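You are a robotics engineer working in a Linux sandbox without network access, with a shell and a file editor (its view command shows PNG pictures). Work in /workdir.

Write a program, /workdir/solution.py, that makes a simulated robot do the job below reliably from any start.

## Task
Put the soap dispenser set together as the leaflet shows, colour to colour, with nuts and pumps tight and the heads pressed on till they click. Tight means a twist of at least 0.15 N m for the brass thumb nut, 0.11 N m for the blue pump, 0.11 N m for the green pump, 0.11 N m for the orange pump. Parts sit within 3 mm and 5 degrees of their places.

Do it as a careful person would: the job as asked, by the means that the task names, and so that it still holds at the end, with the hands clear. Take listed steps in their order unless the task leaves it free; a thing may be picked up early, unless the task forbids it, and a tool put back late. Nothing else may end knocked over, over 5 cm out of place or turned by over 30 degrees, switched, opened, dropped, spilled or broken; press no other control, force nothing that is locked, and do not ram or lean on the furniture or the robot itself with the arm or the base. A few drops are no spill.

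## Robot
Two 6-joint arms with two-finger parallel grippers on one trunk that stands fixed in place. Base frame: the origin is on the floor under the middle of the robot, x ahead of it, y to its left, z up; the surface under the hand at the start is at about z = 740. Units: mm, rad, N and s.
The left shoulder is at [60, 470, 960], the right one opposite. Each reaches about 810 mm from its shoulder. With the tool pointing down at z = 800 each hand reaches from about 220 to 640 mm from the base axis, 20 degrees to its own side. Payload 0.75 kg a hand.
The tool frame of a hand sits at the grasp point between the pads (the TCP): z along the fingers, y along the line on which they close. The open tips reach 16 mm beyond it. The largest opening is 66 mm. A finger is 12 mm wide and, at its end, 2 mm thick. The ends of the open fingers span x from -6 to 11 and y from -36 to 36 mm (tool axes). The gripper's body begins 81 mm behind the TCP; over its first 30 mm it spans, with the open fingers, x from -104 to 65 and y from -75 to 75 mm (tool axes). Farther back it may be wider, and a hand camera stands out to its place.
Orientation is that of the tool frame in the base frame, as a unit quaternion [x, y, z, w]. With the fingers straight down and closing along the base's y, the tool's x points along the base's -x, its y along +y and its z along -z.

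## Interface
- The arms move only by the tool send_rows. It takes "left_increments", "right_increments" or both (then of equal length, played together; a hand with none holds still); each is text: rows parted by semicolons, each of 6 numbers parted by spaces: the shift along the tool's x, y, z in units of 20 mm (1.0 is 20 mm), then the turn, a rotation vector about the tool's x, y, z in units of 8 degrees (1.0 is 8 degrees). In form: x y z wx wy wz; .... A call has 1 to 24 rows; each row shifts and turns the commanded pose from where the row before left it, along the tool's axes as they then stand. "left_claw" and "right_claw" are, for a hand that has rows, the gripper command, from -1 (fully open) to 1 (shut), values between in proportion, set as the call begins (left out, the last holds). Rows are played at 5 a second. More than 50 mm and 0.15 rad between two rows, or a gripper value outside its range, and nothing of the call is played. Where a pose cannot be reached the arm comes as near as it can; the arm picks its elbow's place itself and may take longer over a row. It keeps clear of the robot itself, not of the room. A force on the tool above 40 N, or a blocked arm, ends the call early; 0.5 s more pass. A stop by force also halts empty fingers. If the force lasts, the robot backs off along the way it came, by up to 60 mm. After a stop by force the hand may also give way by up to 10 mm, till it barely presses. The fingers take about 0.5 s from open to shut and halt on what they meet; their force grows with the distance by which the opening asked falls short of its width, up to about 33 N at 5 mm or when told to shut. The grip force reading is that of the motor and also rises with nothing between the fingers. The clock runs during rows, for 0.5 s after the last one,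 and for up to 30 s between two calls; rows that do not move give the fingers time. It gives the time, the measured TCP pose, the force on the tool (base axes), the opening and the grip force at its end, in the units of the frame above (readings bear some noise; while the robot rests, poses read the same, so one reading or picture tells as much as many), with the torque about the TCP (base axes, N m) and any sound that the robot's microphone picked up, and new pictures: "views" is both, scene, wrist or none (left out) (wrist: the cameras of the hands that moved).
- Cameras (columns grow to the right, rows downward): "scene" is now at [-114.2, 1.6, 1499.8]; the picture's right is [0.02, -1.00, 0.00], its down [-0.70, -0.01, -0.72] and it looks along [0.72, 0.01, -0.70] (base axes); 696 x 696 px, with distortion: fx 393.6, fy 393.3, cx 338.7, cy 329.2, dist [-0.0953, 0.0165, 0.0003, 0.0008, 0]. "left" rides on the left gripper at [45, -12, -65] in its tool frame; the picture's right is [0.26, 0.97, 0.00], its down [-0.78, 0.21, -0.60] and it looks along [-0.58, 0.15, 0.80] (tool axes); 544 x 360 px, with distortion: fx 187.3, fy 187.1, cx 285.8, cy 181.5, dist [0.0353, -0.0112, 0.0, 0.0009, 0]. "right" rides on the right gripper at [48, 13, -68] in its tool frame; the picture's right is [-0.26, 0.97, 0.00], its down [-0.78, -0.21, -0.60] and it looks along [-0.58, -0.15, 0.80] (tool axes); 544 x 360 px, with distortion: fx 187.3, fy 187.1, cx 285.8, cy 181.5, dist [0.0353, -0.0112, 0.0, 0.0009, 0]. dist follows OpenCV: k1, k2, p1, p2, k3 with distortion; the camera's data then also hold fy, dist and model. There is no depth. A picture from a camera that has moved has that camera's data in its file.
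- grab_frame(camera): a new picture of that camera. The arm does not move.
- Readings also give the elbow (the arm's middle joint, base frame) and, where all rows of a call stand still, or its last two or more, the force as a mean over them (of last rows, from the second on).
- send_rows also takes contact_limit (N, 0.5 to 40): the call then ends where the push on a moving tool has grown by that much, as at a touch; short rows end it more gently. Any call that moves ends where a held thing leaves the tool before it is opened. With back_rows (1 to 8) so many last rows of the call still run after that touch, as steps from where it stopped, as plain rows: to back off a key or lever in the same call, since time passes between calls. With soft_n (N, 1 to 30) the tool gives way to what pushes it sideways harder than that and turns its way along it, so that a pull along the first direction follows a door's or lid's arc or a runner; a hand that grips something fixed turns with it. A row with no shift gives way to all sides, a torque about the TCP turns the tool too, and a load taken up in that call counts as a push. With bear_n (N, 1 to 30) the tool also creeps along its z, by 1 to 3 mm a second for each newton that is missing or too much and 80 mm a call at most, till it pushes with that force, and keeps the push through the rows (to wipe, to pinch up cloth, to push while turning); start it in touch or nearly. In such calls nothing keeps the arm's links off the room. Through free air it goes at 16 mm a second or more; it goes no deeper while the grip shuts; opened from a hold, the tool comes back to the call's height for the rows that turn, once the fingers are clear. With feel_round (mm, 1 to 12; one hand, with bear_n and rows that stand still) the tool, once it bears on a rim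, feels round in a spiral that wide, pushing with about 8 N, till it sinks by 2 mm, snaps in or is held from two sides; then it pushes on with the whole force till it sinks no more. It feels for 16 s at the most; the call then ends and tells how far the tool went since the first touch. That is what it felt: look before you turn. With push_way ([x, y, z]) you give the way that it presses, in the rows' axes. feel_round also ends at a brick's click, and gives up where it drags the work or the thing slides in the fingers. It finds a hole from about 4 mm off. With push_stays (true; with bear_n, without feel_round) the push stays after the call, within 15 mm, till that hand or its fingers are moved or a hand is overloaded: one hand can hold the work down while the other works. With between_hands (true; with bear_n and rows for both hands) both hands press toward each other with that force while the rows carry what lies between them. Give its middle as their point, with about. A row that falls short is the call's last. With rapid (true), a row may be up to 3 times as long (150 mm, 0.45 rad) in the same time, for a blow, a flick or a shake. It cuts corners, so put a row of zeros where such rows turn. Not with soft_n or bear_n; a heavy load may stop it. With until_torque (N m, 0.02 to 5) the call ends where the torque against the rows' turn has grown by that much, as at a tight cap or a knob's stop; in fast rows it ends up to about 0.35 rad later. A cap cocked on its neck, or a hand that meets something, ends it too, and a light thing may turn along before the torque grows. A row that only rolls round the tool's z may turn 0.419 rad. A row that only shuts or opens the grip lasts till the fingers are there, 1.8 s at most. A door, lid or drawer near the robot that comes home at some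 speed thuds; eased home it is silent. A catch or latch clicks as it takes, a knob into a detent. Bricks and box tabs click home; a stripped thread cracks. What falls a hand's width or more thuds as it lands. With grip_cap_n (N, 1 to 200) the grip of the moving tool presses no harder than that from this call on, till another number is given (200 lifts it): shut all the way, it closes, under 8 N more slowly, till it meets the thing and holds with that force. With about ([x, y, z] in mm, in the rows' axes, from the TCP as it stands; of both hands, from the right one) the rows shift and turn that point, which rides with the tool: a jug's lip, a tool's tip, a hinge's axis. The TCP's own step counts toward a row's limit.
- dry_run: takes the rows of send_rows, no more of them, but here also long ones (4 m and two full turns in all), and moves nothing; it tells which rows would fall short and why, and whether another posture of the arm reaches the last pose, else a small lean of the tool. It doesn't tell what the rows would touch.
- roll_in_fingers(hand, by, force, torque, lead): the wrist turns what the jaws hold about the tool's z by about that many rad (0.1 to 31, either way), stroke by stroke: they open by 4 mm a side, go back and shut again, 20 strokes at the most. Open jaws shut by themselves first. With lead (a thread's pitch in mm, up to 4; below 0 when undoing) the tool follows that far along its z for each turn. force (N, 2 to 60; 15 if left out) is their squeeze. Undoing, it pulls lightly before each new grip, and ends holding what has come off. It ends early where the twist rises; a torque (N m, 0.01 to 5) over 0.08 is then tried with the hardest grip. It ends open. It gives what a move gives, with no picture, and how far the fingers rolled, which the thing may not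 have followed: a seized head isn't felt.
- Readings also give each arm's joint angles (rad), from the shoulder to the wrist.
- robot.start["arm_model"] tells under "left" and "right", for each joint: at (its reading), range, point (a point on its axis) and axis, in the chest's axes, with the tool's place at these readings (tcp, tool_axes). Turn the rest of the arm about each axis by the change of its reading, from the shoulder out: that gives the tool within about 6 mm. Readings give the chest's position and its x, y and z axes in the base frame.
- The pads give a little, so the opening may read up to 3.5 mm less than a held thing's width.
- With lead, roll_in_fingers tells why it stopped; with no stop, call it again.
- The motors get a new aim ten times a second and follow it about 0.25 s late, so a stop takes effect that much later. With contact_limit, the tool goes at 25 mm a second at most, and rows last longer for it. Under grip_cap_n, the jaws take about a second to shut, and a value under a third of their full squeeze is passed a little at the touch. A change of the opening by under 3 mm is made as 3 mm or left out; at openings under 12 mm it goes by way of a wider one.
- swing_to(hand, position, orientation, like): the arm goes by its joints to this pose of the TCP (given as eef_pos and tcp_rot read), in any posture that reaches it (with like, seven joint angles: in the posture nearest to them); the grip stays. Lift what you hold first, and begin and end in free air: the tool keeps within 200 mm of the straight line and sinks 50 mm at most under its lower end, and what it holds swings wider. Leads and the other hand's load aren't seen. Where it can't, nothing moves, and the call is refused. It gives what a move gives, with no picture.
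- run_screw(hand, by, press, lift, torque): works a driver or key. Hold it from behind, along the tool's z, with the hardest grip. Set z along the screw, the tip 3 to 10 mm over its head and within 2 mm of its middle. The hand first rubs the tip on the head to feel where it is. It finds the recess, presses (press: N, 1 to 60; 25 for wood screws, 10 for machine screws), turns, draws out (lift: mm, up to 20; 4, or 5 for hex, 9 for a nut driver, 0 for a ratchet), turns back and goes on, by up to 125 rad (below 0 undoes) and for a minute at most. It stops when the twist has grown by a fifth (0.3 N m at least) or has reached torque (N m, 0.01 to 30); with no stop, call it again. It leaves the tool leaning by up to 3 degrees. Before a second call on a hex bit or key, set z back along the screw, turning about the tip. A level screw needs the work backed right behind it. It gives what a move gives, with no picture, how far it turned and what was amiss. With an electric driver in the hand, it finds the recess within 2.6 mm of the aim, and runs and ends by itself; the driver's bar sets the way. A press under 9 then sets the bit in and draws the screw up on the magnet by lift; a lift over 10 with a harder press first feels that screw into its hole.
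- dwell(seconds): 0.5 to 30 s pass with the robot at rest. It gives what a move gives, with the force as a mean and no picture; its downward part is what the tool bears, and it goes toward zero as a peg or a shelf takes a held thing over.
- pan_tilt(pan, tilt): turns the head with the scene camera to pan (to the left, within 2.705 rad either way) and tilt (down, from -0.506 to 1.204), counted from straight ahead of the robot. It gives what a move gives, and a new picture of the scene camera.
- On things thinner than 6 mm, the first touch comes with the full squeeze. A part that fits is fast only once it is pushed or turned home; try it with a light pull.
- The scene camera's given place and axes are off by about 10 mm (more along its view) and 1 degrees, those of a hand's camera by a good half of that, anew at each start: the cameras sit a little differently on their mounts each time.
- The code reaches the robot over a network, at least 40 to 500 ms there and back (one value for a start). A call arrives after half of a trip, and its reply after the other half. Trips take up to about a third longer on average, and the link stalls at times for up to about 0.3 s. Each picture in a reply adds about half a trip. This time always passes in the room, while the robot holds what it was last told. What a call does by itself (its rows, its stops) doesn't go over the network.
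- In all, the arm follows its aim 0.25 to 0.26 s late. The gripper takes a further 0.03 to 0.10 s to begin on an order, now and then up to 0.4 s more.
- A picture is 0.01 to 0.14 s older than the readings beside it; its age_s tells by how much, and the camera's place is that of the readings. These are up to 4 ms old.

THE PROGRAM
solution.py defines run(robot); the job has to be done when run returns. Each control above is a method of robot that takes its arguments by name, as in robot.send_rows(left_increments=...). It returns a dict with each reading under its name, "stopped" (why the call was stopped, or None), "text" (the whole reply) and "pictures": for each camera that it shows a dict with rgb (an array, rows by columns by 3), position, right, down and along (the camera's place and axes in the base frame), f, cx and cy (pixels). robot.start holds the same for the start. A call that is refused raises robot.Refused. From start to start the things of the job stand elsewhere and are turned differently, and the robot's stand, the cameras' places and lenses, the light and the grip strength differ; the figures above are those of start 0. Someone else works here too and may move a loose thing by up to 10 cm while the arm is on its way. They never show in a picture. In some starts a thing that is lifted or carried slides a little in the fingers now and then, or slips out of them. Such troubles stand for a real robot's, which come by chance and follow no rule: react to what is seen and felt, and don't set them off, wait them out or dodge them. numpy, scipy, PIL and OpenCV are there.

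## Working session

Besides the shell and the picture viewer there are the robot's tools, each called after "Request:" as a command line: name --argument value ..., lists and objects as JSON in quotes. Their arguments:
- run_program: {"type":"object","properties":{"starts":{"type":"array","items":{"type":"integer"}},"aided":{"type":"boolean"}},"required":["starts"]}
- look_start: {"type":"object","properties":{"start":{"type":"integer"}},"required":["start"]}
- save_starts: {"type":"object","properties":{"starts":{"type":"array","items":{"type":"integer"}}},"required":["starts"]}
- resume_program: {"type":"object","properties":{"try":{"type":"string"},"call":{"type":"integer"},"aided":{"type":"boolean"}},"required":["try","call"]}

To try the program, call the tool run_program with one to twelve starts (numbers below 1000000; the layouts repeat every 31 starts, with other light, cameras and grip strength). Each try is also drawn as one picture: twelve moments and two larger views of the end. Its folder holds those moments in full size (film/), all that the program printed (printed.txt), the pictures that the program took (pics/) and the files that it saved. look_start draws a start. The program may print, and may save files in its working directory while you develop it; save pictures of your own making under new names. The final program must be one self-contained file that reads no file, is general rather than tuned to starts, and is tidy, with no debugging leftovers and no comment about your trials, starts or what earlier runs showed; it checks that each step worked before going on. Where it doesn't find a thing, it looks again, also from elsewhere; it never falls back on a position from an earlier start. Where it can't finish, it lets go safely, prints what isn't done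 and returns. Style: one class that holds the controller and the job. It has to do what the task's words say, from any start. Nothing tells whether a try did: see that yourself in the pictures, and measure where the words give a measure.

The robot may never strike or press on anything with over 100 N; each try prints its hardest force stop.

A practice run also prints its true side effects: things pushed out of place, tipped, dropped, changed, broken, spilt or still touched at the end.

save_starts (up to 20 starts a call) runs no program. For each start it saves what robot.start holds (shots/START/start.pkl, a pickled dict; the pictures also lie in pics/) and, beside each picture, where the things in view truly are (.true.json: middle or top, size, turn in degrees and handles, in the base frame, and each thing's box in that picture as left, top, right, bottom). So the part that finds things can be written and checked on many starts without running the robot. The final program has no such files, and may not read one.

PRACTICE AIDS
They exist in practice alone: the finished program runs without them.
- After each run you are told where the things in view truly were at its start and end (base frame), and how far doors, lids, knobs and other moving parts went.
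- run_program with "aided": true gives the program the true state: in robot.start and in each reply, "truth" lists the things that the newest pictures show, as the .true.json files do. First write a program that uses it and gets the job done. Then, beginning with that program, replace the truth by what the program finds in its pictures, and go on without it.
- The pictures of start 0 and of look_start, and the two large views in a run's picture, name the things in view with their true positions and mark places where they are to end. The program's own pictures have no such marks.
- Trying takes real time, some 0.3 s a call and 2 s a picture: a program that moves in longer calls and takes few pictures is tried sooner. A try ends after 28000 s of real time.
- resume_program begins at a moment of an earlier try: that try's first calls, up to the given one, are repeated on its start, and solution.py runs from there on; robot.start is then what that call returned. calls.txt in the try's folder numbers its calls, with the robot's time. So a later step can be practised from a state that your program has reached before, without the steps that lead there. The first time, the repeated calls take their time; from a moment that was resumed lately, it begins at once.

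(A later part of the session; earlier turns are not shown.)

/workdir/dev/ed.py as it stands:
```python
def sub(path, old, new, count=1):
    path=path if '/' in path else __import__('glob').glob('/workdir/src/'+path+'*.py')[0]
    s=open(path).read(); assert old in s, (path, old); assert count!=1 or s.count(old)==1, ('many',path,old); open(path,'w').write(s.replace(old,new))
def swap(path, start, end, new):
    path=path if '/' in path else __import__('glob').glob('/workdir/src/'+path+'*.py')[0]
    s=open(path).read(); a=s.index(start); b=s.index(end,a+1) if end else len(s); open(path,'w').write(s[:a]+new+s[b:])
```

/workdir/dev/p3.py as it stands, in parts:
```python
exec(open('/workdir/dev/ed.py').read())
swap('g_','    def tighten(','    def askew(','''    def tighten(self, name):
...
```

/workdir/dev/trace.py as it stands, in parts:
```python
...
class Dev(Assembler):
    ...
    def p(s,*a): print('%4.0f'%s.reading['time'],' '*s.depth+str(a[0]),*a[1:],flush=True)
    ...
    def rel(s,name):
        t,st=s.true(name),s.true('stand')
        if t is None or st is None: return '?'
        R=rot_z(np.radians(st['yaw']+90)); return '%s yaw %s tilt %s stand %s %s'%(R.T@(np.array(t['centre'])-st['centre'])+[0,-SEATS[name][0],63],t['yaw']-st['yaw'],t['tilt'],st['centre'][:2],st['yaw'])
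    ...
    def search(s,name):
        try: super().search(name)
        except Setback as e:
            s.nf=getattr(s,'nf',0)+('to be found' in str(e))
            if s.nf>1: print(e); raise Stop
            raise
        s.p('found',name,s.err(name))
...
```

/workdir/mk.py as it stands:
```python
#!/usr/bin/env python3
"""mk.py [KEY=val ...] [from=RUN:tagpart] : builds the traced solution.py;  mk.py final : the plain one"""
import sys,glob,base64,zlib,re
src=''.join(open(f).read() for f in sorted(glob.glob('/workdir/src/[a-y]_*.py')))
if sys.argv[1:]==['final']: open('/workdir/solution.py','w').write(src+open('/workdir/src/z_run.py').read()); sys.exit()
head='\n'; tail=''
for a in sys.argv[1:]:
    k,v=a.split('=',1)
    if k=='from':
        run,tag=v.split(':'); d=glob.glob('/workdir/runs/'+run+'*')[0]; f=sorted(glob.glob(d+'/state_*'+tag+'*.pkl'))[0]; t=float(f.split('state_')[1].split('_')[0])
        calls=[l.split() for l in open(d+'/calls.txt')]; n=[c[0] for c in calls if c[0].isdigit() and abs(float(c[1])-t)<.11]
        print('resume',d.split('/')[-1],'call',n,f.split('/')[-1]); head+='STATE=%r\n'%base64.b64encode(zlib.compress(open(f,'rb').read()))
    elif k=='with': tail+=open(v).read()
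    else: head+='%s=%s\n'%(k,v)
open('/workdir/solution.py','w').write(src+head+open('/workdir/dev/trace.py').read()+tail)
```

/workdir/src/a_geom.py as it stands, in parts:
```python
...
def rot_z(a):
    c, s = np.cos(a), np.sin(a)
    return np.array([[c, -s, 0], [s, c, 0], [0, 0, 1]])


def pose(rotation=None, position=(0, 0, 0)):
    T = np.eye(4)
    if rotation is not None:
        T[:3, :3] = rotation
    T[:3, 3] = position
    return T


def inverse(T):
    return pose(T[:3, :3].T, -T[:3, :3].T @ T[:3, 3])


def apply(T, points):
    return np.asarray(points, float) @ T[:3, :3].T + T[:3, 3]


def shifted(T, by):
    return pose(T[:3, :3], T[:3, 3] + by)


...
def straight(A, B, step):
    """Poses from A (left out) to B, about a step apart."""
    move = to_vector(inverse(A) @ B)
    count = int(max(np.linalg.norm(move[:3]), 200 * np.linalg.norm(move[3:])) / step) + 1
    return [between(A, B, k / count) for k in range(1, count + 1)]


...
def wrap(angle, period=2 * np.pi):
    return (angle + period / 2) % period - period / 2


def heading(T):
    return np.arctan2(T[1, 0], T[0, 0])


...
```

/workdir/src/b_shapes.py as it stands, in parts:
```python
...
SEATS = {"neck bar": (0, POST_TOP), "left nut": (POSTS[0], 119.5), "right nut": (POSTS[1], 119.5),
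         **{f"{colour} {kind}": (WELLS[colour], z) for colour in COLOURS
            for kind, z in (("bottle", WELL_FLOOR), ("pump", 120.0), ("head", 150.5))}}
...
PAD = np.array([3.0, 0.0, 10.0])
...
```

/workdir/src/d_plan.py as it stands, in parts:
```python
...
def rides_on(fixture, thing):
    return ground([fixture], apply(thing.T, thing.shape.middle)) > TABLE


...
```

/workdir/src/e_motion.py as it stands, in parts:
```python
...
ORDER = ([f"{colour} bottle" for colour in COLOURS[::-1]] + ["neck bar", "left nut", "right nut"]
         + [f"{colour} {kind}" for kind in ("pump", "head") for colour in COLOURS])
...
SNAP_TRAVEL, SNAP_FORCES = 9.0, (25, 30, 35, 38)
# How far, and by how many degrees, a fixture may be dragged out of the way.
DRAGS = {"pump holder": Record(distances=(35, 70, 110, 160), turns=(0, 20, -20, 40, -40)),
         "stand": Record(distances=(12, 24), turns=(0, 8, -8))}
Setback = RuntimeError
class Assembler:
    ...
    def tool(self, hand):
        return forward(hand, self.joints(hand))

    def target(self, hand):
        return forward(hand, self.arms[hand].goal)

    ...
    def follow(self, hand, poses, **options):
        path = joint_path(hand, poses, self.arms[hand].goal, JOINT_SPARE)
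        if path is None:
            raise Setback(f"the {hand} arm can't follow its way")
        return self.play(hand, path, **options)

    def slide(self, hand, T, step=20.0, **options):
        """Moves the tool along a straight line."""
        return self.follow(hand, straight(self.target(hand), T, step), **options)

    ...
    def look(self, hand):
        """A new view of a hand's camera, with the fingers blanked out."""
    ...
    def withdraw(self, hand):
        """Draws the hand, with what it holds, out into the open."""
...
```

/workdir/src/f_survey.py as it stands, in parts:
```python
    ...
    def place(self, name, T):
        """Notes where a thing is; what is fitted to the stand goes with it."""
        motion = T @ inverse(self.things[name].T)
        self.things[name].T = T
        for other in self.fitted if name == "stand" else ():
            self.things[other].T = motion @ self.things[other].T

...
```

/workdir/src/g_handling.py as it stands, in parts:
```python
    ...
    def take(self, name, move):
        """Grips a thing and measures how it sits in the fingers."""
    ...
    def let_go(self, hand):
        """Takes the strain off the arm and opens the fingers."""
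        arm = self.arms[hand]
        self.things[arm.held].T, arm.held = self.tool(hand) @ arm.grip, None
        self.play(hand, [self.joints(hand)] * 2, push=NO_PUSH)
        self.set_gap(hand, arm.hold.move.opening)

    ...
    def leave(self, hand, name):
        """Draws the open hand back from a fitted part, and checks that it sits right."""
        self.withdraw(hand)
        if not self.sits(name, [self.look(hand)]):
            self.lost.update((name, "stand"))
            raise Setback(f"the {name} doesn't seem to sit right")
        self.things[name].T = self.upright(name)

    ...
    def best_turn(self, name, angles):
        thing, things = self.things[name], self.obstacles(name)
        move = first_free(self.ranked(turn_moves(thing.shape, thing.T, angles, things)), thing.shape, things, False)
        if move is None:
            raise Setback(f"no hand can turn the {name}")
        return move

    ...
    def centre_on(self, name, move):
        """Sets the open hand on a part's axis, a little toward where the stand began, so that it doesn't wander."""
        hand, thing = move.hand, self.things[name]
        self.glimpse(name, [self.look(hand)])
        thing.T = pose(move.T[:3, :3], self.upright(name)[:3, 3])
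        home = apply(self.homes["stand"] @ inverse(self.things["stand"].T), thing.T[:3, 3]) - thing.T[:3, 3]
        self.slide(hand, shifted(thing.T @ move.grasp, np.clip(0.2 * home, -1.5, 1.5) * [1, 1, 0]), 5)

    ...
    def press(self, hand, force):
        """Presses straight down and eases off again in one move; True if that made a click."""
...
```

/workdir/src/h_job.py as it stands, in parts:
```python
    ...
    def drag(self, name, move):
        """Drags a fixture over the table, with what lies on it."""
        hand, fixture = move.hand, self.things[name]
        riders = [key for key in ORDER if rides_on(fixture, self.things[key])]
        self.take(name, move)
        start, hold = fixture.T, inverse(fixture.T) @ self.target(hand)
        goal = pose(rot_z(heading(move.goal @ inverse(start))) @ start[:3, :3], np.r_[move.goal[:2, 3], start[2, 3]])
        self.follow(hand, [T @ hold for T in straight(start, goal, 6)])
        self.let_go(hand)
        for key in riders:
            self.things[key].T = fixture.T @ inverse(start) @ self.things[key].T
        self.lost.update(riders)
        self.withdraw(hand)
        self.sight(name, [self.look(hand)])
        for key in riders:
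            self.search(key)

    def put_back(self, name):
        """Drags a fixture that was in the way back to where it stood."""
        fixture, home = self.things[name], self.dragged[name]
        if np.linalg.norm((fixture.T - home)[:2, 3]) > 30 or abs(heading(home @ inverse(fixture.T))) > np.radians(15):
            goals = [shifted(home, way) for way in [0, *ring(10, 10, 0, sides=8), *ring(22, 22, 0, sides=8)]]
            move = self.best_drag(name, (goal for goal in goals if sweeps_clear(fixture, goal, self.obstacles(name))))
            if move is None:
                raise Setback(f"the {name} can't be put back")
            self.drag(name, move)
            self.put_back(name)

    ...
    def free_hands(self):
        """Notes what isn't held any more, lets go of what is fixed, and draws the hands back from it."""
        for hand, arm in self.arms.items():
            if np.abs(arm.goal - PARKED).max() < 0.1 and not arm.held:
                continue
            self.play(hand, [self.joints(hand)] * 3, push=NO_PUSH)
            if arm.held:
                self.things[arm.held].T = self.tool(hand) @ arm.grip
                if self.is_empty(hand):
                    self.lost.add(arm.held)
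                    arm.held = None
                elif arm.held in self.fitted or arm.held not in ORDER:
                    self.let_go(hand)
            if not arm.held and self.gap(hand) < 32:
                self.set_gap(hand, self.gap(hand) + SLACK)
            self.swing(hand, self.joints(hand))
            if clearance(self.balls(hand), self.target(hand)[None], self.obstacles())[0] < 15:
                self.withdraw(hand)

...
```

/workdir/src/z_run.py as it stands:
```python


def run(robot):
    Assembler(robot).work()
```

```bash
cd /workdir && awk '/^ *[0-9]+ /{t=$1} t>379 && t<830' runs/052_start62/trace.txt | cut -c1-150 | head -120
```

```text
 384  refit left nut 0.86/0.6 d [0.6 0.5 0.4] err [-1.5 -0.8 -0.5] l0/0
 386  refit left nut 0.91/0.6 d [-0.6  0.1  0.4] err [-2.  -0.7 -0.1] l0/0
 391 grip 0.77/0.8 gap 23.2 d [ 0.4 -0.1 -1.3] [ 0.  1. -0.] err [-2.1 -0.4 -0.4] l2/0
 394 grip 0.82/0.7 gap 23.2 d [ 0.4 -0.1 -0.8] [0. 1. 0.] err [-2.7 -0.8  0.5] l2/0
 394 SEAT left nut left c1 w24 tilt37 e1.61
 396  grip 0.81/0.7 gap 23.2 d [-0.1  0.1  0.1] [-0. -0.  0.] err [-2.6 -0.4 -0.5] l1/2
 396  refit stand 0.64/0.5 d [ 0.6 -0.4 -1.6] err [-2.2 -0.7 -1.8] l0/0
 398  grip 0.81/0.7 gap 23.2 d [ 0.2 -0.2 -0.3] [ 0.  0. -0.] err [-3.3  0.   0.4] l0/3
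 398  refit stand 0.67/0.1 d [-0.2  1.6  1. ] err [-2.4  0.6 -0.8] l0/0
 401  peck [3.1 5.2 5.8]
 406  peck [-1.5 -0.4 -0.1]
 409  LEAVE left left nut
 412   refit stand 0.72/0.1 d [ 0.1 -0.4  0.2] err [-2.4  0.3 -0.6] l0/0
 412   refit left nut 0.84/0.2 d [-1.1 -0.5  0.6] err [-2.6 -0.5  0.7] l2/0
 412 TIGHTEN left nut
 412  REACH_FOR left nut left c4 w24 tilt0 e0.71 turn-189
 417   refit stand 0.71/0.1 d [-0.7 -0.2  0.7] err [-3.   0.3  0. ] l0/0
 417   refit left nut 0.86/0.6 d [ 1.4 -0.5 -1.9] err [-1.4 -0.7 -1.7] l0/0
 515  refit stand 0.17/0.4 d [0. 0. 0.] err [ 1.  -0.9 -0.4] l0/0
 536  refit stand 0.18/0.1 d [0. 0. 0.] err [ 3.  -1.9 -0.4] l0/0
 556  refit stand 0.09/-0.1 d [0. 0. 0.] err [ 6.  -1.9 -0.4] l0/0
 576  refit stand 0.03/-0.0 d [0. 0. 0.] err [ 9.  -2.9 -0.4] l0/0
 596  refit stand 0.01/-0.0 d [0. 0. 0.] err [13.  -3.9 -0.4] l0/0
 596  refit left nut 0.07/0.3 d [0. 0. 0.] err [4.7 0.1 0.6] l0/0
 615  refit stand 0.01/0.1 d [0. 0. 0.] err [13.  -3.9 -0.4] l0/0
 635  refit stand 0.01/-0.1 d [0. 0. 0.] err [16.  -3.9 -0.4] l0/0
 654  refit stand 0.01/0.0 d [0. 0. 0.] err [17.  -3.9 -0.4] l0/0
 658  turn -12/-189 0.06 gap 23.9/10 [ -0.7  -0.1 122. ] yaw -89.0 tilt 0 stand [541.0, 55.0] -81.0 
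 662  refit stand 0.01/0.0 d [0. 0. 0.] err [17.  -3.9 -0.4] l0/0
 667  turn -12/-46 0.2 gap 23.6/16 [ -0.7  -0.1 122. ] yaw -92.0 tilt 0 stand [541.0, 55.0] -81.0 
 671  refit stand 0.02/0.0 d [0. 0. 0.] err [17.  -3.9 -0.4] l0/0
 676  turn -15/-46 0.2 gap 23.6/16 [ -0.7  -0.1 122. ] yaw -94.0 tilt 0 stand [541.0, 55.0] -81.0 
 678  LEAVE left left nut
 681   refit stand 0.04/0.1 d [0. 0. 0.] err [17.  -3.9 -0.4] l0/0
 681   refit left nut 0.86/0.4 d [ 0.5 -0.5 -0.7] err [-2.  -0.1 -1.3] l1/0
SETBACK the left nut doesn't seem to sit right
 681 RECOVER
 683  SEARCH stand
 718   found stand [-1.5 -0.4 -0.3] l0/0
 718  SEARCH left nut
 740   refit stand 0.75/-0.1 d [-0.9  0.2  0. ] err [-2.4 -0.3 -0.2] l0/0
 740   refit left nut 0.89/0.0 d [ 0.1  0.2 -0.3] err [-2.7 -0.3 -0.5] l1/0
 740   found left nut [-2.7 -0.1 -0.2] l0/0
 740 DONE left nut [ -0.7  -0.1 122. ] yaw -94.0 tilt 0 stand [541.0, 55.0] -81.0 bottle  real 901
 740 REACH_FOR right nut left c6 w24 tilt55 e1.70
 754  refit right nut 0.83/0.4 d [ 0.9 -1.6  0.5] err [-1.5 -1.9  0.7] l0/0
 756  refit right nut 0.86/0.5 d [-0.4  0.6 -0.5] err [-1.9 -1.2  0.3] l0/0
 760 grip 0.55/-0.1 gap 25.1 d [0.1 0.  0.5] [-0.  1.  0.] err [-1.6 -1.8 -1.1] l2/0
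 762 grip 0.57/-0.1 gap 25.1 d [-0.2  0.1  0.3] [-0. -0.  0.] err [-1.7 -1.4 -0.2] l2/0
 762 SEAT right nut left c4 w24 tilt56 e0.81
 769  grip 0.55/0.1 gap 25.1 d [ 0.1  0.3 -0.5] [ 0.  0. -0.] err [-1.4 -0.3 -1.4] l0/2
 769  refit stand 0.39/0.0 d [1.3 1.4 0. ] err [-1.   1.2 -0.2] l0/0
 773  grip 0.53/0.1 gap 25.1 d [ 0.  -0.1 -0.1] [ 0.  0. -0.] err [-2.1  0.2 -1.4] l0/2
 773  refit stand 0.54/0.6 d [ 0.6 -0.7 -0.9] err [-0.4  0.5 -1.1] l0/0
 776  peck [5.2 4.6 5.6]
 781  peck [-2.7 -0.4 -0.4]
 784  LEAVE left right nut
 787   refit stand 0.58/0.5 d [-2.1 -1.8 -0.6] err [-2.5 -1.5 -1.7] l0/0
 787   refit right nut 0.80/0.7 d [-2.8  0.6  0.4] err [-1.8 -0.7 -1.4] l1/0
 787 TIGHTEN right nut
 787  REACH_FOR right nut right c9 w24 tilt35 e0.88 turn-113
 795   refit stand 0.73/-0.0 d [0.1 1.6 1.6] err [-2.1  0.4 -0.1] l0/0
 795   refit right nut 0.83/0.2 d [ 2.5 -2.4 -0.3] err [-2.5 -1.4 -0. ] l0/0
 797   refit stand 0.72/-0.1 d [ 0.2 -0.5  0.2] err [-1.9 -0.1  0.2] l0/0
 797   refit right nut 0.90/0.2 d [-0.1 -0.3  0. ] err [-2.5 -2.2  0.4] l0/0
SETBACK the right arm stopped: stopped in row 15 (right hand): the held thing left the tool; the commanded pose is now the measured one
```

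```bash
cd /workdir && awk '/^ *[0-9]+ /{t=$1} t>1770 && t<1856' runs/052_start64/trace.txt | cut -c1-150 | head -120
```

```text
1771 grip 0.53/0.5 gap 24.4 d [ 0.7  0.2 -0.2] [ 1. -1.  1.] err [0.3 0.8 0. ] l1/1
1774 grip 0.75/0.3 gap 24.4 d [-0.3  0.1  0. ] [ 0. -0. -0.] err [0.3 0.8 1. ] l1/0
1774 SEAT blue head right c5 w26 tilt49 e0.75
1784  grip 0.79/0.6 gap 24.4 d [ 0.1 -0.6  0.2] [-1.  0.  0.] err [-1.6  2.2 -1.7] l1/1
1784  refit stand 0.26/-0.2 d [0. 0. 0.] err [-2.8  7.6 -0.6] l0/0
1784  refit blue pump 0.76/0.2 d [-0.3 -4.  -2.9] err [-1.3  3.  -3.8] l0/0
1787  grip 0.78/0.6 gap 24.4 d [-0.   0.1 -0. ] [ 0.  0. -0.] err [-1.3  2.6 -0.9] l0/1
1787  refit stand 0.51/-0.3 d [-1.2 -5.3  0.4] err [-4.2  2.1 -0.3] l0/0
1787  refit blue pump 0.76/-0.3 d [0.5 4.  1.9] err [-2.5  1.5 -1.4] l0/0
1790  peck [-6.4  3.7  1.5]
1794  peck [ 0.8 -1.1  1.7]
1798  peck [-1.4 -0.7 -1.1]
1799 PRESS_ON blue head
1799  PRESS right 25
1802  PRESS right 30
     ! heard: snap
1807 FACE_FRONT blue head
1808  grip 0.65/0.5 gap 24.4 d [-0.7  0.  -0.1] [-0. -9. -0.] err [-1.9  2.7 -1.4] l9/8
1808  refit stand 0.55/-0.3 d [-0.2 -0.1 -0.1] err [-4.4  2.2 -0.3] l0/0
1812  LEAVE right blue head
1816   refit stand 0.34/-0.1 d [0. 0. 0.] err [-4.4  2.2 -0.3] l0/0
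1816   refit blue head 0.78/-0.1 d [ 2.7  2.  -0.2] err [-3.4  1.5 -0.4] l4/5
1816  REACH_FOR blue head left c2 w26 tilt0 e1.13 turn132
1824   refit stand 0.67/0.4 d [ 1.7 -0.2  0.4] err [-2.8  2.   0.1] l0/0
1824   refit blue head 0.68/-0.1 d [-0.9 -1.1 -1.7] err [-2.4  0.6 -3.4] l0/5
1826   refit stand 0.68/0.4 d [ 0.2 -0.2 -0.2] err [-2.6  1.8 -0.1] l0/0
1826   refit blue head 0.68/0.0 d [-0.1 -0.7 -0.7] err [-2.5 -0.2 -4.5] l0/5
1831  grip 0.37/0.3 gap 24.4 d [-0.8  0.2 -0.2] [ 0.  1. -1.] err [-2.5 -1.5 -4.2] l1/5
1836  turn 132/132  gap 24.4/33 [-14.4  -2.2 157. ] yaw 11.0 tilt 4 stand [462.0, 49.0] -91.0 -86.0
1837  grip 0.60/0.6 gap 24.4 d [-0.4  0.3  0.8] [ 1.  2. -1.] err [ 1.   2.3 -4.8] l3/4
1837  refit stand 0.56/-1.0 d [ 0.6  1.3 -0.4] err [-1.7  3.  -0.5] l0/0
1838  turn -4/-4  gap 24.4/33 [-15.5  -0.3 157. ] yaw 7.0 tilt 4 stand [462.0, 49.0] -91.0 -89.0
1839  grip 0.57/0.5 gap 24.4 d [-0.1 -0.   0. ] [-0. -0.  0.] err [ 1.5  1.7 -4.1] l3/4
1839  refit stand 0.60/-1.1 d [-0.1  0.2  0.1] err [-1.7  3.2 -0.4] l0/0
1842  turn -13/-13  gap 24.4/33 [-15.6   3.7 159. ] yaw -5.0 tilt 3 stand [462.0, 49.0] -91.0 -98.0
1842  grip 0.53/0.6 gap 24.4 d [ 0.6 -0.  -0.3] [-0. -1. -0.] err [ 1.5  1.4 -4.6] l2/3
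1842  refit stand 0.54/-1.3 d [-0.5 -0.9  1.5] err [-2.4  2.3  1.1] l0/0
1845  turn 5/5  gap 24.4/33 [-14.5   1.8 159. ] yaw -1.0 tilt 3 stand [462.0, 49.0] -91.0 -93.0
1846  grip 0.61/0.6 gap 24.4 d [-0.2  0.1  0.1] [ 0.  0. -0.] err [ 1.   1.2 -4.1] l2/3
1846  refit stand 0.52/-1.3 d [-0.2  0.5 -0.1] err [-2.5  2.8  0.9] l0/0
1849  LEAVE left blue head
1853   refit stand 0.79/-0.5 d [ 0.3 -0.5 -1. ] err [-2.5  2.2 -0.1] l0/0
1853   refit blue head 0.67/-0.4 d [ 1.5 -2.6  4.1] err [-2.6  0.7  1.7] l1/5
1853 DONE blue head [-10.5  -0.2 156. ] yaw -1.0 tilt 5 stand [462.0, 49.0] -91.0 bottle -92.0 real 2250
1853 REACH_FOR green head right c8 w26 tilt30 e1.63
```

```bash
cd /workdir && cat dev/ed.py && python - <<'E'
exec(open('dev/ed.py').read())
sub('e_','''DRAGS = {"pump holder": Record(distances=(35, 70, 110, 160), turns=(0, 20, -20, 40, -40)),
         "stand": Record(distances=(12, 24), turns=(0, 8, -8))}''','''DRAGS = {"pump holder": Record(distances=(35, 70, 110, 160), turns=(0, 20, -20, 40, -40), leeway=30),
         "stand": Record(distances=(14, 26), turns=(0, 8, -8), leeway=38)}''')
sub('e_','# How far, and by how many degrees, a fixture may be dragged out of the way.','# How far, and by how many degrees, a fixture may be dragged out of the way, and how far off it may be left.')
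sub('g_','''        self.things[arm.held].T, arm.held = self.tool(hand) @ arm.grip, None
''','''        self.place(arm.held, self.tool(hand) @ arm.grip)
        arm.held = None
''')
sub('h_','''                self.things[arm.held].T = self.tool(hand) @ arm.grip
''','''                self.place(arm.held, self.tool(hand) @ arm.grip)
''')
swap('h_','        riders = [key for key in ORDER if rides_on','    def put_back','''        riders = [key for key in ORDER if key not in self.fitted and rides_on(fixture, self.things[key])]
        self.take(name, move)
        start, hold = fixture.T, inverse(fixture.T) @ self.target(hand)
        goal = pose(rot_z(heading(move.goal @ inverse(start))) @ start[:3, :3], np.r_[move.goal[:2, 3], start[2, 3]])
        self.lost.update([name] + riders)
        self.follow(hand, [T @ hold for T in straight(start, goal, 6)])
        behind = apply(self.target(hand), PAD) - apply(self.tool(hand), PAD)
        self.slide(hand, shifted(self.target(hand), behind * [1, 1, 0]), 4)
        self.let_go(hand)
        for key in riders:
            self.things[key].T = fixture.T @ inverse(start) @ self.things[key].T
        self.withdraw(hand)
        for key in [name] + riders:
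            self.search(key)
        self.homes[name] = fixture.T

''')
sub('h_','''        if np.linalg.norm((fixture.T - home)[:2, 3]) > 30 or abs(heading(home @ inverse(fixture.T))) > np.radians(15):''',
'''        turn = wrap(2 * heading(home @ inverse(fixture.T))) / 2
        if np.linalg.norm((fixture.T - home)[:2, 3]) > DRAGS[name].leeway or abs(turn) > np.radians(18):''')
sub('g_','''        home = apply(self.homes["stand"] @ inverse(self.things["stand"].T), thing.T[:3, 3]) - thing.T[:3, 3]
        self.slide(hand, shifted(thing.T @ move.grasp, np.clip(0.2 * home, -1.5, 1.5) * [1, 1, 0]), 5)''',
'''        home = apply(self.homes["stand"], (0, *SEATS[name])) - thing.T[:3, 3]
        self.slide(hand, shifted(thing.T @ move.grasp, np.clip(0.25 * home, -2, 2) * [1, 1, 0]), 5)''')
E
cat src/c_vision.py src/c_wsearch.py
```

```text
def sub(path, old, new, count=1):
    path=path if '/' in path else __import__('glob').glob('/workdir/src/'+path+'*.py')[0]
    s=open(path).read(); assert old in s, (path, old); assert count!=1 or s.count(old)==1, ('many',path,old); open(path,'w').write(s.replace(old,new))
def swap(path, start, end, new):
    path=path if '/' in path else __import__('glob').glob('/workdir/src/'+path+'*.py')[0]
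    s=open(path).read(); a=s.index(start); b=s.index(end,a+1) if end else len(s); open(path,'w').write(s[:a]+new+s[b:])
# ----------------------------------------------------------------- pictures

CHROMA = {"blue": (-0.75, -0.25, 1.0), "green": (-1.2, 1.6, -0.55), "orange": (1.0, -0.6, -0.4),
          "brass": (0.4, 0.6, -1.0), "wood": (1.0, 0.0, -1.0), "white": (0.33, 0.33, 0.33),
          "metal": (0.33, 0.33, 0.33), "dark": (-0.33, -0.33, -0.33)}
HUES = {"blue": (200, 240, 0.45), "green": (105, 165, 0.33), "orange": (8, 29, 0.62),
        "brass": (36, 56, 0.55), "wood": (22, 42, 0.25)}
WORKSPACE = ((480, 30), (290, 660))


def new_view(picture, T, near=True):
    """A picture with its lens and pose; colours are scaled so that the table is grey 128."""
    rgb = picture["rgb"].astype(np.float32)
    pixels = rgb[::3, ::3].reshape(-1, 3)
    light = pixels.mean(1)
    pixels = pixels[light > 0.7 * np.percentile(light, 85)]
    return Record(rgb=rgb * (128 / np.median(pixels, 0)), T=T, lens=np.array(picture["dist"], float),
                  K=np.array([[picture["f"], 0, picture["cx"]], [0, picture["fy"], picture["cy"]], [0, 0, 1]]),
                  hidden=np.zeros(rgb.shape[:2], np.uint8), layers={}, near=near)


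def camera_pose(view, offset, mount):
    return forward(view.hand, view.joints + offset) @ mount


def layer(view, colour):
    """A picture that is high inside things of a colour."""
    if colour not in view.layers:
        view.layers[colour] = view.rgb @ np.array(CHROMA[colour], np.float32)
    return view.layers[colour]


def colour_mask(view, colour):
    if ("mask", colour) not in view.layers:
        if "hsv" not in view.layers:
            view.layers["hsv"] = cv2.cvtColor(cv2.GaussianBlur(view.rgb, (0, 0), 0.6), cv2.COLOR_RGB2HSV)
        hue, saturation, value = cv2.split(view.layers["hsv"])
        low, high, vivid = HUES[colour]
        view.layers["mask", colour] = ((hue > low) & (hue < high) & (saturation > vivid)
                                       & (saturation * value > 20)).astype(np.uint8)
    return view.layers["mask", colour]


def project(view, points, T=None):
    """Pixels of points that are given in the frame T (the base frame if left out)."""
    seen = apply(inverse(view.T) if T is None else inverse(view.T) @ T, points)
    return to_pixels(view, seen)


def to_pixels(view, seen):
    depth = np.maximum(seen[..., 2], 1e-2)
    x, y = seen[..., 0] / depth, seen[..., 1] / depth
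    k1, k2, p1, p2 = view.lens[:4]
    r = np.minimum(x * x + y * y, 3.6)
    gain = 1 + k1 * r + k2 * r * r + p1 * 2 * np.clip(y, -2, 2) + p2 * 2 * np.clip(x, -2, 2)
    return np.stack([view.K[0, 0] * (x * gain + p2 * r) + view.K[0, 2],
                     view.K[1, 1] * (y * gain + p1 * r) + view.K[1, 2]], -1).clip(-9000, 9000)


def on_level(view, pixel, height):
    """Where the ray through a pixel meets a level plane; None if it looks above it."""
    x, y = cv2.undistortPoints(np.array([[pixel]], float), view.K, view.lens)[0, 0]
    ray = view.T[:3, :3] @ [x, y, 1]
    scale = (height - view.T[2, 3]) / ray[2]
    return view.T[:3, 3] + scale * ray if scale > 0 else None


def sample(image, pixels, order=1):
    return map_coordinates(image, [pixels[..., 1], pixels[..., 0]], order=order, mode="nearest")


def in_sight(view, pixels, border=3):
    height, width = view.hidden.shape
    return ((pixels > border).all(-1) & (pixels < [width - 1 - border, height - 1 - border]).all(-1)
            & (sample(view.hidden, pixels, 0) == 0))


def paint(image, view, pieces, T, value=1, origin=(0, 0)):
    """Fills the outlines of pieces into an image whose corner lies at a pixel of the view."""
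    relative = inverse(view.T) @ T
    for piece in pieces:
        points = piece.corners
        if piece.radius > 25:
            points = np.vstack([points, along_edges(piece.start, piece.end, 4.0)[0]])
        seen = apply(relative, points)
        seen = seen[seen[:, 2] > 3]
        if len(seen) > 2:
            outline = cv2.convexHull(((to_pixels(view, seen) - origin) * 16).astype(np.int32))
            cv2.fillConvexPoly(image, outline, value, shift=4)
    return image


def unobstructed(view, points, blockers, margin=1.0):
    """Which points of the base frame the camera sees past these things."""
    free = np.ones(len(points), bool)
    for thing in blockers:
        back = inverse(thing.T)
        eye, local = apply(back, view.T[:3, 3]), apply(back, points)
        for piece in thing.shape.pieces:
            free &= ~pierces(piece, eye, local, 0.995, margin)
    return free


def outline(view, shape, T, blockers=(), spacing=2.5):
    """The visible outline of a shape: points in its frame, their outward normals in the picture, colours."""
    eye = apply(inverse(T), view.T[:3, 3])
    found = [(np.zeros((0, 3)),) * 3 + (np.zeros(0, object),)]
    for piece in shape.pieces:
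        rim = (piece.near[:, :3] @ eye + piece.near[:, 3] > 0) != (piece.far[:, :3] @ eye + piece.far[:, 3] > 0)
        if piece.colour is None or not rim.any():
            continue
        step = spacing * max(np.linalg.norm(piece.centre - eye), 60) / view.K[0, 0]
        points, edge = along_edges(piece.start[rim], piece.end[rim], step)
        across = unit(np.cross((piece.end - piece.start)[rim][edge], points - eye))
        across *= np.sign((across * (points - piece.centre)).sum(1))[:, None]
        keep = distance_to(shape.blank, points) > 0 if shape.blank else np.ones(len(points), bool)
        for other in shape.pieces:
            if other is not piece:
                alike = other.colour == piece.colour
                keep &= ~pierces(other, eye, points, *((9.0, -0.05) if alike else (0.998, 0.3)))
        found.append((points[keep], (piece.end - piece.start)[rim][edge][keep], across[keep],
                      np.full(keep.sum(), piece.colour, object)))
    for x, y, z, radius in shape.holes:
        if unit(eye - (x, y, z))[2] * (1 if z else -1) < 0.2:
            continue
        across = ring(1, 1, 0, sides=int(8 + 1.5 * radius))
        found.append(((x, y, z) + radius * across, np.cross(UP, across), across, np.full(len(across), "metal", object)))
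    points, tangents, across, colours = (np.concatenate(part) for part in zip(*found))
    pixels = project(view, points, T)
    normals = unit((project(view, points + 0.2 * unit(tangents), T) - pixels) @ [[0, 1], [-1, 0]])
    normals *= np.sign((normals * (project(view, points + 0.2 * across, T) - pixels)).sum(1))[:, None]
    keep = in_sight(view, pixels) & (apply(inverse(view.T) @ T, points)[:, 2] > 10)
    keep[keep] = unobstructed(view, apply(T, points[keep]), blockers)
    return points[keep], pixels[keep], normals[keep], colours[keep]


def match_edges(view, shape, T, reach, blockers=()):
    """Pairs the outline with the nearest fitting edges of the picture, up to reach pixels away."""
    points, pixels, normals, colours = outline(view, shape, T, blockers)
    steps = np.arange(-reach - 1.5, reach + 1.6, 0.5)
    lines = pixels[:, None] + steps[:, None] * normals[:, None]
    sideways = (normals @ [[0, 1], [-1, 0]])[:, None]
    fall = np.zeros((len(points), len(steps) - 4))
    for colour in set(colours):
        mine = colours == colour
        profile = sum(sample(layer(view, colour), lines[mine] + k * sideways[mine]) for k in (-0.8, 0, 0.8)) / 3
        drop = profile[:, :-4] - profile[:, 4:]
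        if colour == "dark":
            drop *= profile[:, :-4] > -75
        fall[mine] = np.abs(drop) if colour == "metal" else drop
    steps = steps[2:-2]
    peak = (fall[:, 1:-1] >= fall[:, :-2]) & (fall[:, 1:-1] > fall[:, 2:])
    best = 1 + np.argmax(peak * fall[:, 1:-1] * (1 - 0.6 * (steps[1:-1] / (reach + 0.5)) ** 2), 1)
    row = np.arange(len(best))
    before, top, after = fall[row, best - 1], fall[row, best], fall[row, best + 1]
    offset = steps[best] + 0.25 * np.clip((before - after) / (before - 2 * top + after - 1e-9), -1, 1)
    edges = pixels + offset[:, None] * normals
    weight = np.clip((top - 5) / 15, 0, 1) * peak[row, best - 1] * in_sight(view, edges)
    return Record(view=view, points=points, normals=normals, edges=edges, weight=weight,
                  offset=offset, colours=colours)


def edge_gaps(match, relative, swell=0.0):
    """Weighted pixel gaps between matched edges and the outline at a pose in the camera's frame."""
    pixels = to_pixels(match.view, apply(relative, match.points))
    return match.weight * (((pixels - match.edges) * match.normals).sum(1) + swell)


def robust_fit(gaps, guess, mean, spread, tolerance, rounds=3):
    """Gauss-Newton on pixel gaps with a prior; outliers count less."""
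    x = np.array(guess, float)
    for _ in range(rounds):
        r = gaps(x)
        J = np.stack([(gaps(x + 1e-3 * step) - r) / 1e-3 for step in np.diag(spread)], 1)
        w = 1.5 / (1 + (r / tolerance) ** 2) ** 2 / max(tolerance, 0.8) ** 2
        normal = J.T @ (J * w[:, None]) + np.eye(len(x))
        x -= spread * np.linalg.solve(normal, J.T @ (w * r) + (x - mean) / spread)
    return x


def fit_shape(views, shape, place, spread, reaches=(6, 4, 3, 2), blockers=(), swell=(0.0, 0.8)):
    """Fits the pose place(x) of a shape to pictures; x is near zero, within about its spread.

    Blur and shading move all edges in or out a little. That swell, given as mean and spread in pixels,
    is fitted too, so that it isn't taken for a change of distance.
    """
    spread = np.r_[spread, swell[1]]
    x = mean = np.r_[np.zeros(len(spread) - 1), swell[0]]
    for reach in reaches:
        matches = [match_edges(view, shape, place(x[:-1]), reach, blockers) for view in views]
        backs = [inverse(view.T) for view in views]

        def gaps(values):
            T = place(values[:-1])
            return np.concatenate([edge_gaps(m, back @ T, values[-1]) for m, back in zip(matches, backs)])

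        x = robust_fit(gaps, x, mean, spread, 0.35 * reach + 0.3)
    hits = np.concatenate([m.weight * (np.abs(m.offset - np.clip(x[-1], -0.7, 0.7)) < 1.2) for m in matches])
    expected = max(len(hits) + 10, (shape.high - shape.low).max() / 4)
    return Record(T=place(x[:-1]), x=x[:-1], swell=x[-1], share=hits.sum() / expected,
                  absent=hits.sum() < 0.2 * (len(hits) - 25))


def match_fingers(views, mount):
    """The open fingers' edges in a blend of views, in which all that lies behind them is blurred away."""
    blend = Record(**vars(views[0]))
    blend.rgb = np.sort([view.rgb for view in views], 0)[2 * len(views) // 3]
    blend.hidden, blend.layers, blend.T = np.zeros_like(blend.hidden), {}, mount
    paint(blend.hidden, blend, [box((-17, 18), (side * 34, side * 58), (-32, -15), None) for side in (1, -1)], np.eye(4))
    fit = fit_shape([blend], finger_ends(OPEN), lambda x: pose(None, x), (5, 5, 5), (24, 12, 6, 3, 2))
    return match_edges(blend, finger_ends(OPEN), fit.T, 2)


def level_grid(centre, reach, height, cell):
    """Points of a level plane around a centre, as rows along x and columns along y."""
    xs, ys = (middle + np.arange(-half, half + 1, cell) for middle, half in zip(centre, reach))
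    return np.stack(np.broadcast_arrays(xs[:, None], ys, height), -1)


def from_above(view, image, grid):
    """An image of a view as it lies on a level grid, and how well the camera sees each point."""
    seen = apply(inverse(view.T), grid)
    pixels = to_pixels(view, seen).astype(np.float32)
    free = cv2.remap(1 - view.hidden, pixels, None, cv2.INTER_NEAREST) * (seen[..., 2] > 20)
    sharpness = np.clip(2.5 - np.linalg.norm(seen, axis=-1) / view.K[0, 0] / 2.0, 0, 1) if view.near else 1.0
    return cv2.remap(image, pixels, None, cv2.INTER_LINEAR), cv2.erode(free, None) * np.float32(sharpness)


def peaks(score, count, apart):
    """Rows and columns of the highest places of a map."""
    score = score.copy()
    for _ in range(count):
        row, column = np.unravel_index(score.argmax(), score.shape)
        yield row, column
        score[max(row - apart, 0):row + apart + 1, max(column - apart, 0):column + apart + 1] = -np.inf


def plate_guesses(views, shape, height, centre, reach, count=4, cell=4.0):
    """Likely poses of a long flat thing, from the edges that the views show at the levels of its plates."""
    plates = [piece for piece in shape.pieces if piece.half[0] > 15 and piece.half[1] > 50]
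    maps = []
    for plate in plates:
        grid = level_grid(centre, np.add(reach, 170), height + plate.centre[2] + plate.half[2], cell)
        total, seen = 0, 0.7
        for view in views:
            image, weight = from_above(view, cv2.GaussianBlur(layer(view, "white"), (0, 0), 0.8), grid)
            slope = (cv2.Sobel(image, -1, 0, 1) + 1j * cv2.Sobel(image, -1, 1, 0)) / 8
            total, seen = total + weight * slope ** 2 / (np.abs(slope) ** 2 + 9), seen + weight
        maps.append(total / seen)
    headings = np.radians(np.arange(-90, 90, 2.5))
    u, v = np.mgrid[-168:169:cell, -168:169:cell]
    scores = np.zeros((len(headings),) + grid.shape[:2], np.float32)
    for score, angle in zip(scores, headings):
        x, y = np.abs(u * np.cos(angle) + v * np.sin(angle)), np.abs(v * np.cos(angle) - u * np.sin(angle))
        for plate, edges in zip(plates, maps):
            sides = np.exp(-((x - plate.half[0]) / cell) ** 2) * (y < plate.half[1])
            ends = np.exp(-((y - plate.half[1]) / cell) ** 2) * (x < plate.half[0])
            score += cv2.filter2D((edges * np.exp(-2j * angle)).real.astype(np.float32), -1,
                                  (sides - 2 * ends).astype(np.float32), borderType=cv2.BORDER_CONSTANT)
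    best = np.where((np.abs(grid[..., :2] - centre) <= reach).all(-1), scores.max(0), -1e6)
    return [pose(rot_z(headings[scores[:, i, j].argmax()]), (*grid[i, j, :2], height))
            for i, j in peaks(best, count, 3)]


def best_views(views, point, count):
    """The nearest views that show a point."""
    showing = [view for view in views if apply(inverse(view.T), point)[2] > 10
               and in_sight(view, project(view, point[None]), 8)[0]]
    return sorted(showing, key=lambda view: np.linalg.norm(view.T[:3, 3] - point))[:count]


def fit_level(views, shape, T, spread=(8, 8, 0.3, 0.06), **options):
    """Fits the place and heading of a thing that stands level."""
    return fit_shape(views, shape, lambda x: nudged(T, np.r_[x[:3], 0, 0, x[3]]), spread, **options)


def find_plate(views, shape, height, centre, reach, blockers=()):
    fits = []
    for T in plate_guesses(views, shape, height, centre, reach):
        chosen = best_views(views, apply(T, shape.pieces[0].centre), 6) or views[:1]
        fits.append(fit_level(chosen, shape, T, blockers=blockers))
    return max(fits, key=lambda fit: fit.share)


def find_leaflet(views, stand):
    """The leaflet leans behind the stand; where it isn't seen, that space is kept clear all the same."""
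    usual = stand @ pose(None, (170, 0, 0))
    views = sorted(views, key=lambda view: -len(outline(view, LEAFLET, usual)[0]))[:8:2]
    reaches = (12, 7, 4, 2) if views[0].near else (6, 4, 2)
    best = max((fit_level(views, LEAFLET, stand @ pose(None, (x, y, 0)), (20, 20, 0.3, 0.1), reaches=reaches)
                for x in range(115, 270, 25) for y in range(-140, 141, 28)), key=lambda fit: fit.share)
    return best.T if best.share > 0.4 else usual


def ground(things, point):
    """The height of the table, or of a low plate on it, under a point."""
    tops = [TABLE]
    for thing in things:
        local = apply(inverse(thing.T), point)
        tops += [thing.T[2, 3] + piece.centre[2] + piece.half[2] for piece in thing.shape.pieces
                 if piece.half[:2].min() > 15 and piece.centre[2] < 20 and thing.shape.kind not in RESTING
                 and (np.abs(local - piece.centre)[:2] < piece.half[:2]).all() and piece.half[2] < 20]
    return max(tops)


def unexplained(view, colour, things):
    """The pixels of a colour that no known thing accounts for, and the pixels that can't tell."""
    known, screened = np.zeros_like(view.hidden), np.zeros_like(view.hidden)
    for thing in things:
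        if thing.shape.colour == colour or thing.shape.kind == "stand":
            paint(known, view, thing.shape.coloured, thing.T)
        elif thing.shape.high[2] > 100 and thing.shape is not LEAFLET:
            paint(screened, view, [piece for piece in thing.shape.pieces if piece.centre[2] > 20], thing.T)
    known = cv2.dilate(known, np.ones((5, 5), np.uint8)) | view.hidden
    mask = colour_mask(view, colour) & (1 - known)
    return mask, known | (screened & (1 - mask))


def colour_spots(views, masks, height, centre, reach, count):
    """Places on a level plane that show a colour in most of the views."""
    grid = level_grid(centre, reach, height, 3.0)
    total, seen = 0, 0.6
    for view, (mask, known) in zip(views, masks):
        image, weight = from_above(view, np.dstack([mask, 1 - known]).astype(np.float32), grid)
        total, seen = total + weight * image[..., 0], seen + weight * image[..., 1]
    score = cv2.GaussianBlur(total / seen, (0, 0), 2.0)
    return [grid[i, j] for i, j in peaks(score, count, 8) if score[i, j] > max(0.06, 0.2 * score.max())]


def overlap(view, mask, known, shape, T):
    """How well a pose's coloured outline covers the pixels near it, and the shift that would centre it on them."""
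    middle = apply(T, shape.middle)
    scale = view.K[0, 0] / apply(inverse(view.T), middle)[2]
    pixel, half = project(view, middle), int(scale * (shape.coloured[0].radius + 22)) + 3
    corner = np.maximum(pixel.astype(int) - half, 0)
    window = np.s_[corner[1]:int(pixel[1]) + half, corner[0]:int(pixel[0]) + half]
    seen, free = mask[window], 1 - known[window]
    drawn = paint(np.zeros_like(seen), view, shape.coloured, T, origin=corner)
    if not seen.any() or not (drawn & free).any():
        return 0.0, np.zeros(3)
    shift = np.mean(np.nonzero(seen), 1) - np.mean(np.nonzero(drawn & free), 1)
    shift = np.clip(shift, -7 * scale, 7 * scale)
    drawn = np.roll(drawn, shift.round().astype(int), (0, 1)) & free
    moved = on_level(view, pixel + shift[::-1], middle[2])
    return (drawn & seen).sum() / (drawn | seen).sum(), np.zeros(3) if moved is None else moved - middle


def tube_contrast(views, poses):
    """For each pose of a pump, how much brighter the views are along its tube than beside it."""
    line = np.array([(0, y, z) for y in (0, 6, -6) for z in range(-95, -20, 5)])
    points = np.array([apply(T, line) for T in poses])
    ridges = []
    for view in views:
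        pixels = project(view, points)
        tube, left, right = np.split(sample(layer(view, "white"), pixels), 3, 1)
        ridges.append(np.clip((tube - np.maximum(left, right)) / 20, 0, 1) * in_sight(view, pixels[:, :tube.shape[1]]))
    return np.mean(ridges, (0, 2))


def fit_part(views, shape, T, spread=None, **options):
    """Fits the whole pose of a part, turning it about its middle; without a spread it rests on something."""
    spread = spread or ((4, 4, 3, 0.06, 0.06, 0.2) if shape.kind == "pump" else (4, 4, 0.8, 0.008, 0.008, 0.2))
    middle = pose(None, shape.middle)
    return fit_shape(views, shape, lambda x: nudged(T @ middle, x) @ inverse(middle), spread, **options)


def fit_grip(view, shape, tool, grip, swell, blockers):
    """Fits a held part near the grip that it had; the fit says if it has turned or slid since."""
    def fit_from(guess, loose):
        start = inverse(pose(None, PAD)) @ grip
        fit = fit_shape([view], shape, lambda x: tool @ pose(None, PAD) @ to_pose(x + guess) @ start,
                        loose * np.array([1, 1, 1, 0.02, 0.03, 0.02]), (12, 8, 5, 3, 2)[loose == 1:], blockers, swell)
        fit.slid = loose > 1
        return fit

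    fits = [fit_from(np.zeros(6), 1)]
    if np.linalg.norm(fits[0].x[:3]) > 2.5 or np.linalg.norm(fits[0].x[3:]) > 0.07:
        fits = [fit_from(np.zeros(6), 4)]
    if fits[0].share < 0.55 or fits[0].slid:
        fits += [fit_from(size * way, 4) for way in np.diag([5, 0, 5, 0.2, 0, 0.2]) if way.any() for size in (1, -1, 2, -2)]
        fits += [fit_from(turn * np.eye(6)[4], 4) for turn in np.arange(-0.6, 0.61, 0.075)]
    return max(fits, key=lambda fit: fit.share + 0.1 * (fit is fits[0]))


def part_guesses(views, masks, shape, rest, spot, floor):
    """The headings that best explain the colour at a spot, for a part that rests in a given way."""
    upright = abs(rest[2, 2]) > 0.99
    span = {"nut": 1, "bottle": 180}.get(shape.kind, 360) if upright else 360
    poses = [pose(rot_z(turn)) @ rest for turn in np.radians(np.arange(0, span, 4 if shape.kind == "pump" else 20))]
    poses = [shifted(T, np.r_[(spot - apply(T, shape.middle))[:2], floor]) for T in poses]
    bonus = tube_contrast(views, poses) if shape.kind == "pump" else np.zeros(len(poses))
    guesses = []
    for k in np.argsort(-bonus)[:18]:
        covers, shifts = zip(*(overlap(view, *mask, shape, poses[k]) for view, mask in zip(views, masks)))
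        guesses.append((np.mean(covers) + bonus[k], shifted(poses[k], np.average(shifts, 0, np.add(covers, 0.01)))))
    guesses.sort(key=lambda guess: -guess[0])
    rivals = [guess for guess in guesses if np.linalg.norm(to_vector(inverse(guess[1]) @ guesses[0][1])[3:]) > 0.5]
    return [T for score, T in guesses[:1] + rivals[:1] if score > max(0.15, guesses[0][0] - 0.1)]


def views_of_spot(views, masks, spot, things, count=5):
    """The nearest views that show colour at a spot, with their masks; those with a clear sight come first."""
    around = spot + ring(4, 4, 0, sides=6)
    ranks = {}
    for k, view in enumerate(views):
        pixels = project(view, around)
        if (spot - view.T[:3, 3]) @ view.T[:3, 2] > 10 and (in_sight(view, pixels) * sample(masks[k][0], pixels, 0)).any():
            wide = spot + ring(18, 18, 0, sides=6)
            clear = (in_sight(view, project(view, wide)) & unobstructed(view, wide, things)).mean()
            ranks[k] = np.linalg.norm(view.T[:3, 3] - spot) * (2 - clear)
    chosen = [k for k in sorted(ranks, key=ranks.get)[:count] if ranks[k] < 2.5 * min(ranks.values())]
    return [views[k] for k in chosen], [masks[k] for k in chosen]


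def find_part(views, shape, things, centre, reach):
    """The best fit of a part that is none of the known things, scored from 0 to 1; None if no colour shows."""
    masks = [unexplained(view, shape.colour, things) for view in views]
    heights = (TABLE + 70, TABLE + 25) if shape.kind == "bottle" else (TABLE + 15,)
    fits = []
    for spot in [spot for height in heights for spot in colour_spots(views, masks, height, centre, reach, 4)]:
        near, near_masks = views_of_spot(views, masks, spot, things)
        for way, rest in enumerate(RESTING[shape.kind] if near else ()):
            for T in part_guesses(near, near_masks, shape, rest, spot, ground(things, spot)):
                fit = fit_part(near, shape, T, reaches=(5, 3, 2), blockers=things)
                if shape.kind == "bottle" and fit.share > 0.25:
                    fit = max(fit, fit_part(near, shape, fit.T, reaches=(14, 10, 7, 5, 3, 2), blockers=things),
                              key=lambda fit: fit.share)
                fit.cover = np.mean([overlap(view, *mask, shape, fit.T)[0] for view, mask in zip(near, near_masks)])
                fit.score = fit.share * np.sqrt(fit.cover) * (0.85 if way else 1.0)
                fits.append(fit)
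    return max(fits, key=lambda fit: fit.score, default=None)
```

```bash
cd /workdir && cat src/b_shapes.py | sed -n 1,140p | grep -n -i -E 'head|SEATS|PAD' | head -30; cat > dev/x3.py <<'E'

def experiment(s):
    name='blue head'; thing=s.things[name]
    def show(tag,hand): s.look(hand); s.p('>>',tag,s.rel(name),'| pump',s.rel('blue pump')[:40])
    def again(tag,hand): s.let_go(hand); s.leave(hand,name); show(tag,hand)
    move=s.best_turn(name,[0.2,-0.2]); hand=move.hand
    s.take(name,move); show('taken',hand)
    s.press(hand,25); show('pressed',hand); again('after press',hand)
    for sign in (1,-1,1):
        move=s.best_turn(name,[0.2,-0.2]); hand=move.hand
        s.take(name,move); show('taken',hand)
        T=s.target(hand); c=apply(T,PAD); ax=T[:3,1]*np.sign(T[1,1])
        def tipped(a): return pose(None,c)@pose(Rotation.from_rotvec(ax*a).as_matrix())@pose(None,-c)@T
        s.follow(hand,[tipped(a) for a in np.linspace(0,-sign*0.2,8)]); show('tipped %d'%sign,hand)
        again('after tip',hand)
Dev.assemble=experiment
E
./mk.py TRIES=1 from=052_start64:fit_green_head with=dev/x3.py
```

```text
33:def head_shape(colour):
35:    return shape("head", colour, [lathe([(13, 13), (21.3, 13), (23, 11.2)], colour),
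41:HEADS = {colour: head_shape(colour) for colour in COLOURS}
63:          **{f"{colour} head": HEADS[colour] for colour in COLOURS}}
64:SEATS = {"neck bar": (0, POST_TOP), "left nut": (POSTS[0], 119.5), "right nut": (POSTS[1], 119.5),
66:            for kind, z in (("bottle", WELL_FLOOR), ("pump", 120.0), ("head", 150.5))}}
71:           "head": [pose(), pose(rot_x(np.pi), (0, 0, 23)), pose(rot_y(0.5), (0, 0, 3.9))]
74:PAD = np.array([3.0, 0.0, 10.0])
82:    """The stand with parts in their seats, as one shape."""
83:    return shape("stand", "dark", STAND.pieces + [convex(piece.corners + (0, *SEATS[name]), piece.colour)
resume 052_start64 call ['911'] state_01852.9_fit_green_head.pkl
```

Request:
resume_program --try "052_start64" --call 911 --aided true

```text
start 64: the program ran to its end; ended at 1950 s after 72 calls; force stops 1, the hardest at 40 N; side effects: none; picture: runs/053_start64/film.png
truly, at the start (base frame, mm): neck bar middle [313.0, 50.0, 759.0], turned -90.0 degrees; blue dispenser bottle middle [396.0, 351.0, 800.0], turned 3.0 degrees; green dispenser bottle middle [271.0, 261.0, 800.0], turned -144.0 degrees; orange dispenser bottle middle [270.0, 388.0, 800.0], turned 152.0 degrees; brass thumb nut middle [453.0, 451.0, 748.0], turned -121.0 degrees; brass thumb nut middle [612.0, 96.0, 748.0], turned 17.0 degrees; blue pump middle [545.0, -73.0, 754.0], turned -104.0 degrees; blue pump head middle [264.0, -304.0, 751.0], turned -155.0 degrees; green pump middle [229.0, -151.0, 746.0], turned 72.0 degrees; green pump head middle [408.0, -236.0, 751.0], turned 3.0 degrees; orange pump middle [378.0, -113.0, 755.0], turned -130.0 degrees; orange pump head middle [386.0, 111.0, 751.0], turned -102.0 degrees; bar rest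 middle [313.0, 50.0, 748.0], turned -90.0 degrees; dispenser stand middle [468.0, 50.0, 803.0], turned -90.0 degrees; peg board middle [348.0, -260.0, 752.0], turned -90.0 degrees; pump holder middle [488.0, -270.0, 794.0], turned -90.0 degrees
truly, at the end (base frame, mm): neck bar middle [460.0, 50.0, 850.0], turned -91.0 degrees; blue dispenser bottle middle [465.0, 134.0, 810.0], turned -92.0 degrees; green dispenser bottle middle [462.0, 49.0, 810.0], turned -96.0 degrees; orange dispenser bottle middle [459.0, -35.0, 810.0], turned -96.0 degrees; brass thumb nut middle [465.0, 192.0, 862.0], turned 173.0 degrees; brass thumb nut middle [458.0, -94.0, 862.0], turned 15.0 degrees; blue pump middle [465.0, 134.0, 826.0], turned -98.0 degrees; blue pump head middle [453.0, 134.0, 893.0], turned -91.0 degrees; green pump middle [462.0, 49.0, 826.0], turned -12.0 degrees; green pump head middle [408.0, -236.0, 751.0], turned 3.0 degrees; orange pump middle [459.0, -35.0, 826.0], turned -19.0 degrees; orange pump head middle [386.0, 111.0, 751.0], turned -102.0 degrees
10 done; real 126
```

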